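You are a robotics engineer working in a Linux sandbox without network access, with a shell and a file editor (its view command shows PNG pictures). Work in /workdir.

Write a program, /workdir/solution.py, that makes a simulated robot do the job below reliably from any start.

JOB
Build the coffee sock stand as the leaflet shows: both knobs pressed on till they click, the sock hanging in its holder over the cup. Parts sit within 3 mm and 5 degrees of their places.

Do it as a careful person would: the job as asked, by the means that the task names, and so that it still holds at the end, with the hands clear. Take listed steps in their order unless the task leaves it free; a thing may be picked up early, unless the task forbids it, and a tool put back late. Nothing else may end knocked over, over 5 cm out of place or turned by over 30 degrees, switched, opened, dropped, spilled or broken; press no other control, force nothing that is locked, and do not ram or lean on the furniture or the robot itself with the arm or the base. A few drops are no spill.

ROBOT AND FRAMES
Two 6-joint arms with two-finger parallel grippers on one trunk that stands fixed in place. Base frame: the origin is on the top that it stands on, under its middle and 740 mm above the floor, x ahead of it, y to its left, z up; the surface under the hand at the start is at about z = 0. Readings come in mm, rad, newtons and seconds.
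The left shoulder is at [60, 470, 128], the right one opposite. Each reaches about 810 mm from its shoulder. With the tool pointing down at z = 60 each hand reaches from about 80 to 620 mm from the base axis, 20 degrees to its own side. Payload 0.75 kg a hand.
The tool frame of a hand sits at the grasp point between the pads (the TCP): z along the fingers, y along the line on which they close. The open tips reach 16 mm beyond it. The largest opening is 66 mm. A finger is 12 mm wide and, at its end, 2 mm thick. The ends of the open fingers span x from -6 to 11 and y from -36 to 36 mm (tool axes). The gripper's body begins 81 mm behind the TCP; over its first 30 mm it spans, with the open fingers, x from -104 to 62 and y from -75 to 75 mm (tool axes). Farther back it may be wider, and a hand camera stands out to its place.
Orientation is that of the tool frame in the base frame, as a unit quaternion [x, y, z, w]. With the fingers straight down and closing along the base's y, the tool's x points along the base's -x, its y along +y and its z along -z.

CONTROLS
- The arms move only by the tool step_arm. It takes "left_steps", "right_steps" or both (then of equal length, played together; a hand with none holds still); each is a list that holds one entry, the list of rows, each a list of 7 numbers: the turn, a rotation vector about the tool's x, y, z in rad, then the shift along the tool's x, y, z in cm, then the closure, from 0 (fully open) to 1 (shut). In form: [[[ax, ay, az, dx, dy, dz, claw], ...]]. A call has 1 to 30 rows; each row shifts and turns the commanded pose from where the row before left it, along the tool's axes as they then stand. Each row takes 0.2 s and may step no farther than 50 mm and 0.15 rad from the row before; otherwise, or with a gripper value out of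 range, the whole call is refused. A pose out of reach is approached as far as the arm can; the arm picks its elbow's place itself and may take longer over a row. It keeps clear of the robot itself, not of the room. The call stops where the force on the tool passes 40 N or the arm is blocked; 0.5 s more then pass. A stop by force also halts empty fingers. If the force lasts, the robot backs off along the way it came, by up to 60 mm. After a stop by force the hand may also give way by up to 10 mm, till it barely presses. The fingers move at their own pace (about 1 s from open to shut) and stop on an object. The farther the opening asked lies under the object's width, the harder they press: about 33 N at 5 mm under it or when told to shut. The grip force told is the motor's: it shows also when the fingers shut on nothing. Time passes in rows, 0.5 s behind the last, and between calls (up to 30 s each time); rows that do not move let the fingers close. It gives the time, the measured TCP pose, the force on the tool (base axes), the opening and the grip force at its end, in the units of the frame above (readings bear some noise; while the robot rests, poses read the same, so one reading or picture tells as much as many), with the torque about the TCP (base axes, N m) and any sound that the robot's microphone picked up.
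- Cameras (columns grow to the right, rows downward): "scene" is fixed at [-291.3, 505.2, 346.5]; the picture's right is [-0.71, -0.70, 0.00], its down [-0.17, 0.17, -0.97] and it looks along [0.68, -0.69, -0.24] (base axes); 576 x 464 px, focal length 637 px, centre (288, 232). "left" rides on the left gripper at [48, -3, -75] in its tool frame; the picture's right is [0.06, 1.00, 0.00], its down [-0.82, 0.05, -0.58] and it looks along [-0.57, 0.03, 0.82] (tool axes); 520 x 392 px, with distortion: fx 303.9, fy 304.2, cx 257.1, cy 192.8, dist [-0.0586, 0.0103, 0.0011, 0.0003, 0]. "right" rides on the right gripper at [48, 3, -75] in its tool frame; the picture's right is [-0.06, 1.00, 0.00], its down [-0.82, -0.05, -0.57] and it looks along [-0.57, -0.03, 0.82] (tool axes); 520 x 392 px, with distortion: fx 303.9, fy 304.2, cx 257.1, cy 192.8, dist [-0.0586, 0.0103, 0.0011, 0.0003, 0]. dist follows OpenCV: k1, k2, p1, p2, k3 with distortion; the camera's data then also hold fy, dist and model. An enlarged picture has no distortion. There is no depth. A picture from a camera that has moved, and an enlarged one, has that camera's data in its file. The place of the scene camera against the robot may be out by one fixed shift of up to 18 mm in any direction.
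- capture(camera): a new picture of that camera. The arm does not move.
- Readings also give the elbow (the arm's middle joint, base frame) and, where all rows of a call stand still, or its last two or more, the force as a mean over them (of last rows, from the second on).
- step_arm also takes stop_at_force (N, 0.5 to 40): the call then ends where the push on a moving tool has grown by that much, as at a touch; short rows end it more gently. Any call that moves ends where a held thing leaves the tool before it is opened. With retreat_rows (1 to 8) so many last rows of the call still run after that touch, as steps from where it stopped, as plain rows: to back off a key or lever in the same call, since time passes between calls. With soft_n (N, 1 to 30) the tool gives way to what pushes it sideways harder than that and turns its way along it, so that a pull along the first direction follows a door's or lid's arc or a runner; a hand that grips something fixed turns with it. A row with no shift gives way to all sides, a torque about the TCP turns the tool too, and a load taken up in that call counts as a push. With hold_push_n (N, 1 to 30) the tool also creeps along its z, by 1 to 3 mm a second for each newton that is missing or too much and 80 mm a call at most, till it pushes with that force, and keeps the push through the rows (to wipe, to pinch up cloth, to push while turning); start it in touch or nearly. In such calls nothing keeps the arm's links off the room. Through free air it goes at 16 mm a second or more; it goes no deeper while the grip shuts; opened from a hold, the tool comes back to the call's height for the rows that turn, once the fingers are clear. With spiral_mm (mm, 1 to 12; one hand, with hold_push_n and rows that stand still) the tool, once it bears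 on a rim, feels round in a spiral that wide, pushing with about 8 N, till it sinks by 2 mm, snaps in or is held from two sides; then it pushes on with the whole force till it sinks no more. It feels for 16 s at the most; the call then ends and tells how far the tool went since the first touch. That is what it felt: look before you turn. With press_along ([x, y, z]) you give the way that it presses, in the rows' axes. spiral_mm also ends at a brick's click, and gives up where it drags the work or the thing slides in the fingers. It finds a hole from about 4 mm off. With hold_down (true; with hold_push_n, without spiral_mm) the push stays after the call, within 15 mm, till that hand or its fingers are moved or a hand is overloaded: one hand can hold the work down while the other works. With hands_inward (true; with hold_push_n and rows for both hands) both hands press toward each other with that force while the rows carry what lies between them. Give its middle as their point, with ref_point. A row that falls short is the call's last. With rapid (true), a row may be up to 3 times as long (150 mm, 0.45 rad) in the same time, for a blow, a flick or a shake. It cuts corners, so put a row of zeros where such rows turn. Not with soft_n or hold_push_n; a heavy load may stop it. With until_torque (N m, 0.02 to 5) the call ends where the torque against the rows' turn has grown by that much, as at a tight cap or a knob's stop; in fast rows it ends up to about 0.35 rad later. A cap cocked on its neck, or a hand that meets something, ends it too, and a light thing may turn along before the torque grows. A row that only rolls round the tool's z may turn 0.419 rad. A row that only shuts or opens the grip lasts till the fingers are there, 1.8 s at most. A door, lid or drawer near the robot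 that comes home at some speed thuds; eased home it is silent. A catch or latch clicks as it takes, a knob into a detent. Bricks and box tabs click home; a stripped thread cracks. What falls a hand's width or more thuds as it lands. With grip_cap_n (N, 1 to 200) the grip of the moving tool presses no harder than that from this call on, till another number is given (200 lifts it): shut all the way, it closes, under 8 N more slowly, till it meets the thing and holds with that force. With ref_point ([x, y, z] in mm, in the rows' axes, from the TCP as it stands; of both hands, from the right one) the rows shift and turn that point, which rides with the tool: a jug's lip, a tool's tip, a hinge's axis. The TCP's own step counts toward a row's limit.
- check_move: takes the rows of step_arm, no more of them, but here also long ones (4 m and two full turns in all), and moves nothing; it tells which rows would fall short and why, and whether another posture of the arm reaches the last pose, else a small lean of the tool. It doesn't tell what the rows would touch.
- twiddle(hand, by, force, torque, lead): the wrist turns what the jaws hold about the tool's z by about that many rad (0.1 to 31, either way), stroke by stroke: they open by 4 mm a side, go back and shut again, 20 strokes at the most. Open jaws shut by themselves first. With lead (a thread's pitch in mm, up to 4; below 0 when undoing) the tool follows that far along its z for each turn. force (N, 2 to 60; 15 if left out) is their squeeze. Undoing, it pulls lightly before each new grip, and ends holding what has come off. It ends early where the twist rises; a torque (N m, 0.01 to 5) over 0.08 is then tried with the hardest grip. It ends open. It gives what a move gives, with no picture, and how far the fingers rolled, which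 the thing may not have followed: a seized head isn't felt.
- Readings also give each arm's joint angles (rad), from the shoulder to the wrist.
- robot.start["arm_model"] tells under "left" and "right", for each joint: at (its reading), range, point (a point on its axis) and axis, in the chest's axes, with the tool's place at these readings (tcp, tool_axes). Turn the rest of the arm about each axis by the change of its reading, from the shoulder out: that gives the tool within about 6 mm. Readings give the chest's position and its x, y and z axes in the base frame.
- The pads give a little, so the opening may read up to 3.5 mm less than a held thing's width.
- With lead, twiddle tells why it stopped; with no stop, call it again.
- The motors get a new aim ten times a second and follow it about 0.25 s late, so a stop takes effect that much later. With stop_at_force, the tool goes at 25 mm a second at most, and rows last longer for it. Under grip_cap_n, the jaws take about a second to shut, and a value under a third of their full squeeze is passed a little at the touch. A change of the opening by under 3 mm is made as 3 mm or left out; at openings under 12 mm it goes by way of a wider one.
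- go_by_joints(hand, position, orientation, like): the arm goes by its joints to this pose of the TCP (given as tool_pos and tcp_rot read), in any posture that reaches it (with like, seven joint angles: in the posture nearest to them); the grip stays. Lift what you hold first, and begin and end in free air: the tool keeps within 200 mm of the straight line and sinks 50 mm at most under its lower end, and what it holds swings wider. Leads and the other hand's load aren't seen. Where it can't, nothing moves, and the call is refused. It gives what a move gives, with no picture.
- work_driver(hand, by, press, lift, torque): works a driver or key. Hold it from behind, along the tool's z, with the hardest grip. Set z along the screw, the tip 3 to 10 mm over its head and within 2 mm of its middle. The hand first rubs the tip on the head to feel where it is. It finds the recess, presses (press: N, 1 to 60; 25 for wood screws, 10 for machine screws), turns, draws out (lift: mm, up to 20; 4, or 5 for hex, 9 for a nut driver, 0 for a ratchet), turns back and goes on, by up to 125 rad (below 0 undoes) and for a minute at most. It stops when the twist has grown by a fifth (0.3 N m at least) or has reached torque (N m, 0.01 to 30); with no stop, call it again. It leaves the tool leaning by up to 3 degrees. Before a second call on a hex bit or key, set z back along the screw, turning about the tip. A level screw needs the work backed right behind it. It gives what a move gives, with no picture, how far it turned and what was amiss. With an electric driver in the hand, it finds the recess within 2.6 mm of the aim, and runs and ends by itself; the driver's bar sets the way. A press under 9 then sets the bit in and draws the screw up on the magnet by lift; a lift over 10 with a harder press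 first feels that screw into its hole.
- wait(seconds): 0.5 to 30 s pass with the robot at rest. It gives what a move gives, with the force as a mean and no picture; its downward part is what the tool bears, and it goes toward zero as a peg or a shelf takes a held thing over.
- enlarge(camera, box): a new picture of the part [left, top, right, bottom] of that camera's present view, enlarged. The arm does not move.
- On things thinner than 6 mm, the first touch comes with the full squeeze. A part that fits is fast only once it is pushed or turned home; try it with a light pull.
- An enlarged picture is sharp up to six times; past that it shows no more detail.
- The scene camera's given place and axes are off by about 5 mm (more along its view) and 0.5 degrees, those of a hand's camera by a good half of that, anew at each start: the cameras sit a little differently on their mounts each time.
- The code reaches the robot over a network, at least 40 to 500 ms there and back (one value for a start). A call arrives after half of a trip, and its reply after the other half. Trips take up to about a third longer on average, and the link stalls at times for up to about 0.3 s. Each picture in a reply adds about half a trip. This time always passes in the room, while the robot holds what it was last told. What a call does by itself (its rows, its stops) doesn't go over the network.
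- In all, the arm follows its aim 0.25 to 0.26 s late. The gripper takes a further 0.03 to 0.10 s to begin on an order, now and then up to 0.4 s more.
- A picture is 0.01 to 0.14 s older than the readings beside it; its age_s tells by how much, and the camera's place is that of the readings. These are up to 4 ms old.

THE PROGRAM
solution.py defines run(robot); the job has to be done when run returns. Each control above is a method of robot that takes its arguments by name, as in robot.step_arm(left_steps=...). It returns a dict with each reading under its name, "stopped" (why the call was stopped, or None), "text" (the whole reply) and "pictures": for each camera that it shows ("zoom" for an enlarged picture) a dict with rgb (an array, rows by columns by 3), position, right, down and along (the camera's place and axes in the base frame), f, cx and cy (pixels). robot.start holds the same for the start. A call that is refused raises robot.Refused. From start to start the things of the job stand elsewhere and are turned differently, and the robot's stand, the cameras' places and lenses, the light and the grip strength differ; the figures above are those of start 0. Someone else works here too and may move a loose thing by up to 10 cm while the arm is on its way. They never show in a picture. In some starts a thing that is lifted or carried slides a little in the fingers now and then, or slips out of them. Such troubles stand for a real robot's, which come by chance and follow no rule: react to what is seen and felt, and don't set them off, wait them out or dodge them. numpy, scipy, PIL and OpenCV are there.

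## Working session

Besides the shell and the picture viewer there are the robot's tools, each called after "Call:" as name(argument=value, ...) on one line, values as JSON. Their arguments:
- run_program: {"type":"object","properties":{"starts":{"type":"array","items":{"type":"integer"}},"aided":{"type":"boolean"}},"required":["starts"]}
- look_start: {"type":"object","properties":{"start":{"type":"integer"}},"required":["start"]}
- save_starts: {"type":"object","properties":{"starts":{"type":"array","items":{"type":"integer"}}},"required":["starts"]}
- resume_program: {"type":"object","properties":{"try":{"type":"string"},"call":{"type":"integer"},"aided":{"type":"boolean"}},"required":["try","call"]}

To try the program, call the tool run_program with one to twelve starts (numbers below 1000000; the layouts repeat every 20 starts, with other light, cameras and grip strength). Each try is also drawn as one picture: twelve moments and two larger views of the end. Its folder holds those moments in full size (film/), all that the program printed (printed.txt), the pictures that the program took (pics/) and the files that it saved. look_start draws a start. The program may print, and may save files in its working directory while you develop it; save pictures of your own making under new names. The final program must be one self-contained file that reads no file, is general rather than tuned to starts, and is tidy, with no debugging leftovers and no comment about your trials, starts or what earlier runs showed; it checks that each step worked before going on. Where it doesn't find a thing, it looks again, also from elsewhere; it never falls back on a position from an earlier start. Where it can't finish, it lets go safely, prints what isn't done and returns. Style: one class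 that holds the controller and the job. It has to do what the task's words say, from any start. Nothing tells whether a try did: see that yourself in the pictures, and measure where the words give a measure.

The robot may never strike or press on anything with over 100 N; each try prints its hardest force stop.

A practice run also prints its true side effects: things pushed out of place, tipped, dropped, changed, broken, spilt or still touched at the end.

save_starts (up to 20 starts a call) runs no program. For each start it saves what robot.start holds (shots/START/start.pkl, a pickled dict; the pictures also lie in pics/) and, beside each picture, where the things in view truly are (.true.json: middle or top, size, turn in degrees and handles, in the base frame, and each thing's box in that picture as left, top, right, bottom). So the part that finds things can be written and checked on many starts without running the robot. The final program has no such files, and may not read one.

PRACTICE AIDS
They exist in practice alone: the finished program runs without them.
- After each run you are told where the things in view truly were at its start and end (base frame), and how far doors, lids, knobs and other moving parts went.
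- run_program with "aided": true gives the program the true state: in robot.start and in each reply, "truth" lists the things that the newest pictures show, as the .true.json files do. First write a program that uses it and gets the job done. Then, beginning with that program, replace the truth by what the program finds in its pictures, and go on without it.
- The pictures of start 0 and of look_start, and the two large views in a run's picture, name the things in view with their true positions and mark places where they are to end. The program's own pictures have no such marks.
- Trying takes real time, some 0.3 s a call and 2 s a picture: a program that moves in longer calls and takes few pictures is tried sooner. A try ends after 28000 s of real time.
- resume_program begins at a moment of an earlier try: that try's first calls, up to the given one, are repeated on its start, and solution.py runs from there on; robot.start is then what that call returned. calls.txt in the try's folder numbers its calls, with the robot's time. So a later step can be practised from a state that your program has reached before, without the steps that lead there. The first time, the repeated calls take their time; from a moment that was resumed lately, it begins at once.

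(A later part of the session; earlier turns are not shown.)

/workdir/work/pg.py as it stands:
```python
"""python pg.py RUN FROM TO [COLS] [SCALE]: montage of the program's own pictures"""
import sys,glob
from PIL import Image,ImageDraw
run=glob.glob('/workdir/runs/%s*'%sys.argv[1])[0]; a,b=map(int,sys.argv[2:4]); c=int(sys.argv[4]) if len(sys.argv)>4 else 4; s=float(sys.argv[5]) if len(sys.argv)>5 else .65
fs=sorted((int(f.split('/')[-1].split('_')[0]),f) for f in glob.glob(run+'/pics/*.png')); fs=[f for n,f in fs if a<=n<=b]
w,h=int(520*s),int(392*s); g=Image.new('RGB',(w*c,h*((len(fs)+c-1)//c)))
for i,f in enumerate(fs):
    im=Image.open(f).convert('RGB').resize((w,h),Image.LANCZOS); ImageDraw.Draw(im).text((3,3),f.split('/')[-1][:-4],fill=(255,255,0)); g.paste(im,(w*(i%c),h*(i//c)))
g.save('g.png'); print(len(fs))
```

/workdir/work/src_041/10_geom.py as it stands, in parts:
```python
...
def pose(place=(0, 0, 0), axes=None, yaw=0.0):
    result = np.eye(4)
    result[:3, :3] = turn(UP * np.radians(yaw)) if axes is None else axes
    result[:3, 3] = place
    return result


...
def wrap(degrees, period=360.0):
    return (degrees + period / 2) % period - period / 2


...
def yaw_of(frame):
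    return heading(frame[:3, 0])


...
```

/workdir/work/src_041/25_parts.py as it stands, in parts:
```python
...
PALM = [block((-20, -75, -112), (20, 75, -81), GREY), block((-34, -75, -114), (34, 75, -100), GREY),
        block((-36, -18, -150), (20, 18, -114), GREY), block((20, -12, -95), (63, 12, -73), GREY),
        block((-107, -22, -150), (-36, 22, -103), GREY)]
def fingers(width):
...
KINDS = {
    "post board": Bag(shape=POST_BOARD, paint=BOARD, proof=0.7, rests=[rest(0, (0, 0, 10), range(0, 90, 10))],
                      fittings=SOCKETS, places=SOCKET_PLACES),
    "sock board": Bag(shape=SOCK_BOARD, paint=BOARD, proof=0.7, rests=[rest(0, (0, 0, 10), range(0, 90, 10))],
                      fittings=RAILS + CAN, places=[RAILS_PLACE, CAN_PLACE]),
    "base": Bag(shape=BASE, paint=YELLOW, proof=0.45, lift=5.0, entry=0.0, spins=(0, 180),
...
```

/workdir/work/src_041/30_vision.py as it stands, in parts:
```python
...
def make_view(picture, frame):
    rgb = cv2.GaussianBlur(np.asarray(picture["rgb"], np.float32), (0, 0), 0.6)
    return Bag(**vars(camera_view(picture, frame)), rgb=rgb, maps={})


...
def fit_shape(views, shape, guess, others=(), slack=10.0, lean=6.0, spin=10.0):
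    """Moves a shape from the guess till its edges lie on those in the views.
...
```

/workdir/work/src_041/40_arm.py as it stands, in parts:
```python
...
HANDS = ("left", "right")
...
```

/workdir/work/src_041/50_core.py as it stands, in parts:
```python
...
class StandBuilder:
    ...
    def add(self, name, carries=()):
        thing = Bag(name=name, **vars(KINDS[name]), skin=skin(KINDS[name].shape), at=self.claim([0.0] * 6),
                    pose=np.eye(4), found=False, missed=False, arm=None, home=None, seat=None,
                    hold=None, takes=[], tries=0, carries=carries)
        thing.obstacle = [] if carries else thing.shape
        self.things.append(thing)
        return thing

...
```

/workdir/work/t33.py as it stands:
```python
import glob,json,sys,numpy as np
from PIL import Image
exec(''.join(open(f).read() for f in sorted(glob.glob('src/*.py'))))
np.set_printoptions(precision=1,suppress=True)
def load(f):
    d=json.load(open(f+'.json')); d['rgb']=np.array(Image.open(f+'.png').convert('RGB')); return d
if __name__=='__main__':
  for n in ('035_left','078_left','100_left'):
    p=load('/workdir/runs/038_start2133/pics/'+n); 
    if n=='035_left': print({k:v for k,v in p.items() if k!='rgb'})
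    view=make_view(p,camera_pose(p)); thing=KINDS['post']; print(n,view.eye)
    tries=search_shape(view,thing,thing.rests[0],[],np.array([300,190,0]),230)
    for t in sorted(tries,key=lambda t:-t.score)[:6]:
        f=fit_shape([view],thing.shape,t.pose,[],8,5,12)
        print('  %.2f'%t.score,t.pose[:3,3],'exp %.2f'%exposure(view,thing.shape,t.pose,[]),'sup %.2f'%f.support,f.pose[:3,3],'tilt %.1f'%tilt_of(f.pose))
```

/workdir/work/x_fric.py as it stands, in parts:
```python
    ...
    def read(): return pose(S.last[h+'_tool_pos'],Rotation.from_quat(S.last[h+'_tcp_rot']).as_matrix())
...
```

View /workdir/work/g.png

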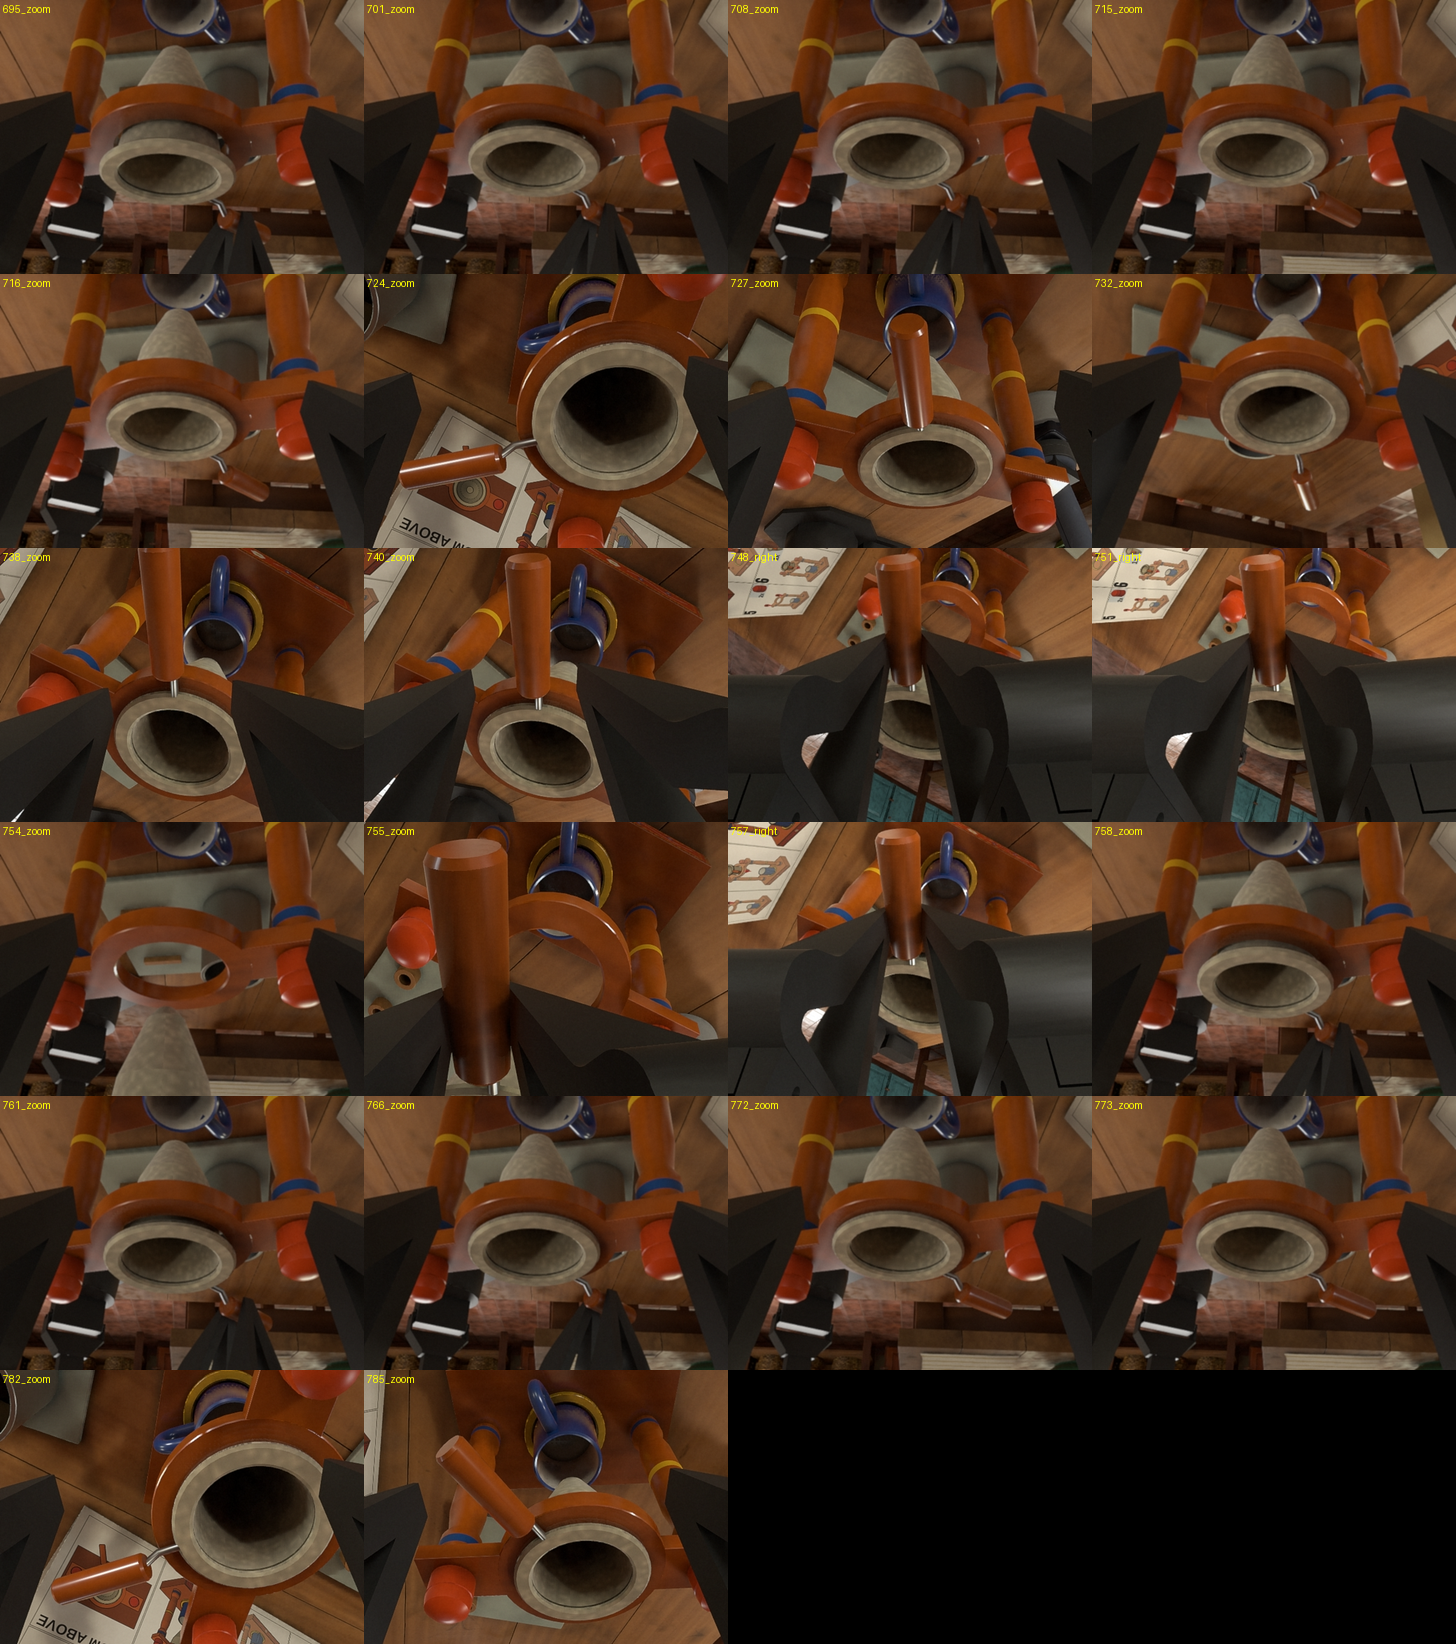

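```bash
cd /workdir/work; cat > t37.py <<'E'
# recovery of a turned handle, on kept pictures of things at their places
import sys,glob,pickle,numpy as np
exec(''.join(open(f).read() for f in sorted(glob.glob('src/*.py'))))
sys.modules['solution']=sys.modules['__main__']
name=sys.argv[1]
for run in sorted(glob.glob('../runs/037_*'))[:int(sys.argv[2])]:
    K=pickle.load(open(run+'/kept.pkl','rb')); last={}; done=set()
    for k in K:
        if k['ok'] and k['name']!='fingers': last[(k['name'],round(k['after'][0,3]/100) if k['name'] in('post','knob') else 0)]=k['after']
        if k['name']==name and k['ok'] and not k['held'] and k['after'][2,3]>{'sock':200,'cup':25}[name] and k['n'] not in done:
            done.add(k['n']); v=make_view(k['pics'][0],k['cam']); T=KINDS[name]
            others=[(KINDS[n].shape,p) for (n,_),p in last.items() if n!=name and 'board' not in n and abs(p[1,3]-k['after'][1,3])<40]+[(PALM+fingers(k['width'][h]),k['tool'][h]) for h in HANDS]
            out=[]
            for off in (0,-8,8):
                for spin in (4,19):
                    f=fit_shape([v],T.shape,k['fit']@pose(yaw=off),others,6,3,spin); out.append('%+5.1f s%.2f t%3d'%(wrap(yaw_of(f.pose)-yaw_of(k['fit'])),f.support,f.telling))
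            print(run[-3:],k['n'],k['arm'][0],' | '.join(out))
E
OMP_NUM_THREADS=1 python t37.py sock 3; for r in ../runs/037_*; do echo -n "${r: -3} "; grep "sock ok" $r/log.txt | tail -1 | sed 's/.*->//' | tr '\n' ' '; grep "holder ok" $r/log.txt | tail -1 | sed 's/.*->//' | tr '\n' ' '; grep "MISFIT sock" $r/log.txt | tail -1 | sed 's/.*spin//'; done; python ev.py 037 | cut -c1-230
```

```text
108  (244.7 -42.3 218.4) y-45.6 t0.1 T(270 -68 178 -46 0)  (244.3 -42.1 205.2) y-161.1 t0.0 T(246 -44 211 19 0) ': 0.4} [ 0.6 -0.1  0.9]
130  (241.2 -20.3 218.1) y-46.2 t0.3 T(268 -47 178 -47 0)  (241.0 -20.8 205.0) y-162.6 t0.2 T(245 -23 211 17 0) ': 1.1} [0.3 0.2 1. ]
149  (231.8 -67.6 217.7) y-44.9 t0.2 T(256 -88 178 -46 0)  (232.6 -67.5 204.4) y-162.7 t0.3 T(233 -64 211 17 0) ': 2.7} [-0.5 -0.3  1. ]
154  (241.0 -104.9 218.5) y-46.7 t0.8 T(261 -123 178 -47 0)  (241.8 -104.1 205.2) y-162.8 t0.5 T(239 -98 211 18 0) ': 0.8} [-0.6 -0.8  1.1]
155  (232.5 -31.7 218.3) y-52.3 t0.2 T(254 -59 178 -51 0)  (232.2 -32.1 205.0) y-168.1 t0.5 T(233 -33 211 13 0) ': 0.5} [0.3 0.1 1. ]
158  (226.0 -2.6 218.4) y-41.7 t0.2 T(246 -27 178 -42 0)  (225.7 -1.7 205.2) y-157.8 t0.3 T(220 -4 211 22 0) ': 1.2} [ 0.2 -0.9  0.9]
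160  (238.2 -107.7 218.0) y-44.6 t0.2 T(267 -129 178 -44 0)  (237.3 -107.3 204.8) y-161.0 t0.3 T(242 -105 211 19 0) ': 1.4} [ 1.1 -0.7  0.9]
161  (239.3 -48.3 218.2) y-45.6 t0.4 T(267 -74 178 -46 0)  (238.2 -48.4 205.0) y-161.4 t0.3 T(243 -50 211 19 0) ': 1.2} [1.2 0.1 0.9]
162  (236.4 -3.4 218.0) y-44.6 t0.2 T(262 -31 178 -45 0)  (235.9 -2.7 204.6) y-160.9 t0.9 T(238 -7 211 19 0) ': 1.1} [ 0.4 -0.9  1.1]
163  (243.7 -63.0 218.6) y-46.0 t0.5 T(269 -86 178 -46 0)  (243.4 -62.4 205.4) y-161.6 t0.4 T(245 -62 211 19 0) ': 0.3} [ 0.3 -0.8  0.9]
164  (241.2 -53.3 218.4) y-40.2 t0.3 T(271 -76 178 -40 0)  (240.2 -52.0 205.2) y-157.8 t0.2 T(244 -53 211 22 0) ': 2.2} [ 1.1 -1.3  1. ]
171  (233.4 -104.8 218.1) y-42.4 t0.2 T(259 -127 178 -43 0)  (232.3 -103.7 205.1) y-160.4 t0.2 T(233 -104 211 20 0) ': 2.9} [ 1.2 -1.   0.8]
108 DONE  post 0.1,0.3 z121,121 knob 0.3,0.1 z231,231 hold 1.1/+0 z211 cup 0.4/-1 z59 sock 0.4/+0 z178 | b:64+41+4 p1:66 p2:59 cup:61+64+14 h:61 k1:89 k2:85 s:49+69+14 end:23
130 DONE  post 0.3,0.3 z121,121 knob 0.3,0.3 z231,231 hold 0.0/+0 z211 cup 1.0/-1 z59 sock 0.5/+1 z178 | b:65+38+4 p1:80 p2:55 cup:56+64+15 h:65 k1:73 k2:78 s:53+15 end:23
149 DONE  post 0.4,0.1 z121,121 knob 0.1,0.4 z231,231 hold 0.3/+0 z211 cup 0.8/+0 z59 sock 0.6/+2 z178 | b:65+20+39+36+4 p1:118 p2:85 cup:64+66+73+80+73+14 h:56 k1:81 k2:80 s:55+14 end:23
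154 DONE  post 0.6,0.7 z121,121 knob 0.6,0.7 z231,231 hold 0.5/+1 z211 cup 2.0/+1 z59 sock 1.4/+1 z178 | b:66+30+31+4 p1:63 p2:66 cup:66+14 h:58 k1:85 k2:88 s:55+88+14 end:23
155 DONE  post 0.3,0.6 z121,121 knob 0.6,0.3 z231,231 hold 0.7/+0 z211 cup 0.5/-1 z59 sock 0.6/+1 z178 | b:64+32+5 p1:68 p2:68 cup:58+14 h:59 k1:79 k2:79 s:59+14 end:23
158 DONE  post 0.8,0.5 z121,121 knob 0.8,0.5 z231,231 hold 0.9/+0 z211 cup 0.6/+1 z59 sock 0.4/+1 z178 | b:67+32+4 p1:65 p2:169 cup:60+14 h:58 k1:85 k2:79 s:53+14 end:23
160 DONE  post 0.4,0.6 z121,121 knob 0.4,0.4 z231,231 hold 0.9/+0 z211 cup 1.6/+1 z59 sock 1.4/+2 z178 | b:50+33+34+4 p1:26+66 p2:68 cup:56+14 h:59 k1:103 k2:79 s:57+14 end:23
161 DONE  post 0.8,0.9 z121,121 knob 0.8,0.9 z231,231 hold 0.7/+1 z211 cup 1.2/+2 z59 sock 1.4/+1 z178 | b:73+40+4 p1:73 p2:59 cup:55+14 h:57 k1:45+76 k2:83 s:54+14 end:23
162 DONE  post 0.3,0.5 z121,121 knob 0.8,0.5 z231,231 hold 0.7/+0 z211 cup 0.5/+0 z59 sock 0.7/+1 z178 | b:61+37+43+4 p1:63 p2:60 cup:55+14 h:57 k1:86 k2:81 s:62+14 end:23
163 DONE  post 0.6,0.4 z121,121 knob 0.4,0.4 z231,231 hold 0.5/+0 z211 cup 0.9/+1 z59 sock 0.5/+0 z178 | b:80+35+4 p1:87 p2:75 cup:56+14 h:56 k1:78 k2:88 s:57+14 end:23
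164 DONE  post 0.3,0.3 z121,121 knob 0.3,0.3 z231,231 hold 1.0/-1 z211 cup 1.6/-1 z59 sock 1.5/+2 z178 | b:45+35+4 p1:75 p2:56 cup:53+14 h:54 k1:69 k2:75 s:52+14 end:23
171 DONE  post 0.7,0.7 z121,121 knob 0.7,0.7 z231,231 hold 0.7/+0 z211 cup 1.8/+0 z59 sock 0.8/+2 z178 | b:59+13+43+4 p1:84 p2:66 cup:65+14 h:55 k1:72 k2:79 s:50+14 end:23Traceback (most recent call last):
  File "/workdir/work/t37.py", line 7, in <module>
    K=pickle.load(open(run+'/kept.pkl','rb')); last={}; done=set()
                  ~~~~^^^^^^^^^^^^^^^^^^^^^^
FileNotFoundError: [Errno 2] No such file or directory: '../runs/037_start108/kept.pkl'
```

```bash
cd /workdir/work; ls ../runs/*/kept.pkl | tr '\n' ' '; ls ../runs/037_start108 | grep -v "jpg\|^v" | tr '\n' ' '; df -h /workdir | tail -1; cat ../runs/041_start3021/pics/782_zoom.json | head -c 700; echo; head -c 1500 t36.py
```

```text
../runs/010_start0/kept.pkl ../runs/011_start0/kept.pkl ../runs/011_start8/kept.pkl ../runs/012_start0/kept.pkl ../runs/012_start8/kept.pkl ../runs/017_start8/kept.pkl ../runs/018_start8/kept.pkl ../runs/019_start8/kept.pkl ../runs/020_start8/kept.pkl ../runs/022_start20/kept.pkl ../runs/022_start21/kept.pkl ../runs/022_start30/kept.pkl ../runs/022_start33/kept.pkl ../runs/032_start129/kept.pkl ../runs/034_start117/kept.pkl ../runs/039_start2068/kept.pkl ../runs/039_start2234/kept.pkl ../runs/040_start165/kept.pkl ../runs/040_start166/kept.pkl ../runs/040_start167/kept.pkl ../runs/040_start168/kept.pkl ../runs/040_start169/kept.pkl ../runs/040_start170/kept.pkl ../runs/040_start2068/kept.pkl ../runs/040_start2133/kept.pkl calls.txt film.png log.txt printed.txt sent.pkl solution.py state_111.pkl state_115.pkl state_181.pkl state_240.pkl state_301.pkl state_365.pkl state_379.pkl state_440.pkl state_529.pkl state_6.pkl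 state_614.pkl state_663.pkl state_70.pkl state_732.pkl state_746.pkl truth.pkl /dev/vda        252G  8.6G   73G  11% /
{"position": [170.4, -125.5, 383.1], "right": [-0.5705, 0.8211, 0.0232], "down": [0.6654, 0.4454, 0.5991], "along": [0.4816, 0.3572, -0.8003], "f": 553.8, "cx": 277.4, "cy": 273.9, "age_s": 0.043}
"""old against new search on saved survey views: best score of a right candidate, best of a wrong one"""
from t33 import *
import pickle,time
old={}; exec(''.join(open(f).read() for f in sorted(glob.glob('src_038/*.py'))),old)
H={'np':np,'pose':pose,'direction':direction}; s=open('harness.py').read(); exec(s[s.index('def truth_poses'):s.index('def fmt')],H)
KEY={'post':'posts','knob':'knobs','post board':'pboard','sock board':'sboard'}
out={}
for run in sorted(glob.glob('/workdir/runs/%s*'%sys.argv[1])):
    T=H['truth_poses'](pickle.load(open(run+'/truth.pkl','rb'))[0][1])
    for v in pickle.load(open(run+'/views.pkl','rb')):
        if v['n']>60: continue
        view=make_view(v['pic'],v['cam']); others=[(PALM+fingers(v['width'][v['arm']]),v['tool'][v['arm']])]
        for name in sys.argv[2].split(','):
            k=KINDS[name]; t=T.get(KEY.get(name,name)); 
            if t is None: continue
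            al=t if isinstance(t,list) else [t]; r=k.rests[0]
            ts=[x for x in al if exposure(view,r.sketch or k.shape,x,others)>0.85 and np.linalg.norm(x[:3,3]-view.eye)<560]
            if not ts: continue
            row=[]
            for f in (old['search_shape'],search_shape):
                tr=sorted(f(view,k,r,others,ts[0][:3,3],140),key=lambda e:-e.score)[:6]
                for e in tr: e.ok=min(np.linalg.norm((e.pose-x)[:2,3]) for x in al)<38 and fit_shape([view],r.sketch or k.shape,e.pose,others,8,5,8).support>0.5
                row.append([[max([e.score for
```

```bash
cd /workdir/work; python pg.py 041_start3021 1679 1748 5 0.55
```

```text
22
```

View /workdir/work/g.png

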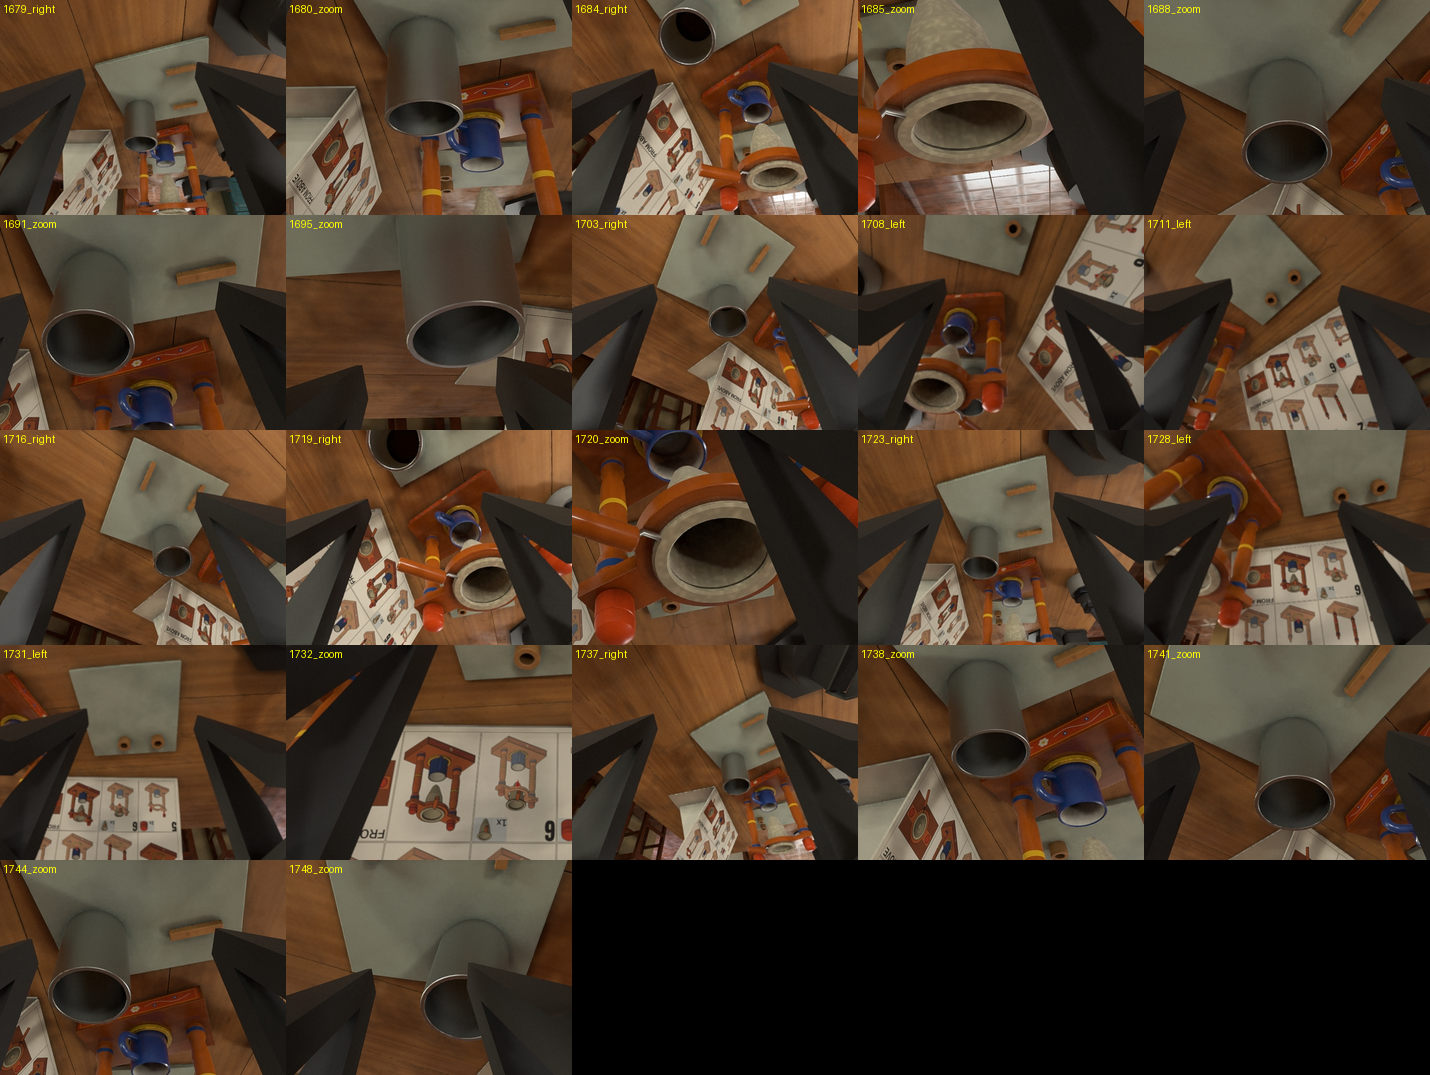

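```bash
cd /workdir/work; ls ../runs/041_start3229/pics | grep png | sort -n | awk -F_ '$1>255 && $1<520' | tr '\n' ' ' | sed 's/.png//g'; python pg.py 041_start3229 285 420 8 0.36
```

```text
257_zoom 271_zoom 283_zoom 285_zoom 292_zoom 293_zoom 302_zoom 307_zoom 309_zoom 317_zoom 320_zoom 324_zoom 325_left 327_left 328_zoom 331_zoom 343_zoom 348_zoom 358_zoom 359_zoom 366_zoom 369_zoom 376_zoom 381_zoom 386_zoom 388_zoom 395_right 398_right 401_zoom 402_zoom 405_zoom 406_zoom 409_zoom 416_zoom 419_zoom 424_zoom 431_zoom 432_zoom 439_zoom 444_zoom 446_zoom 455_left 459_left 463_zoom 464_zoom 467_zoom 468_zoom 471_zoom 477_zoom 492_zoom 495_left 497_left 500_zoom 501_zoom 503_zoom 504_zoom 507_zoom 512_zoom 32
```

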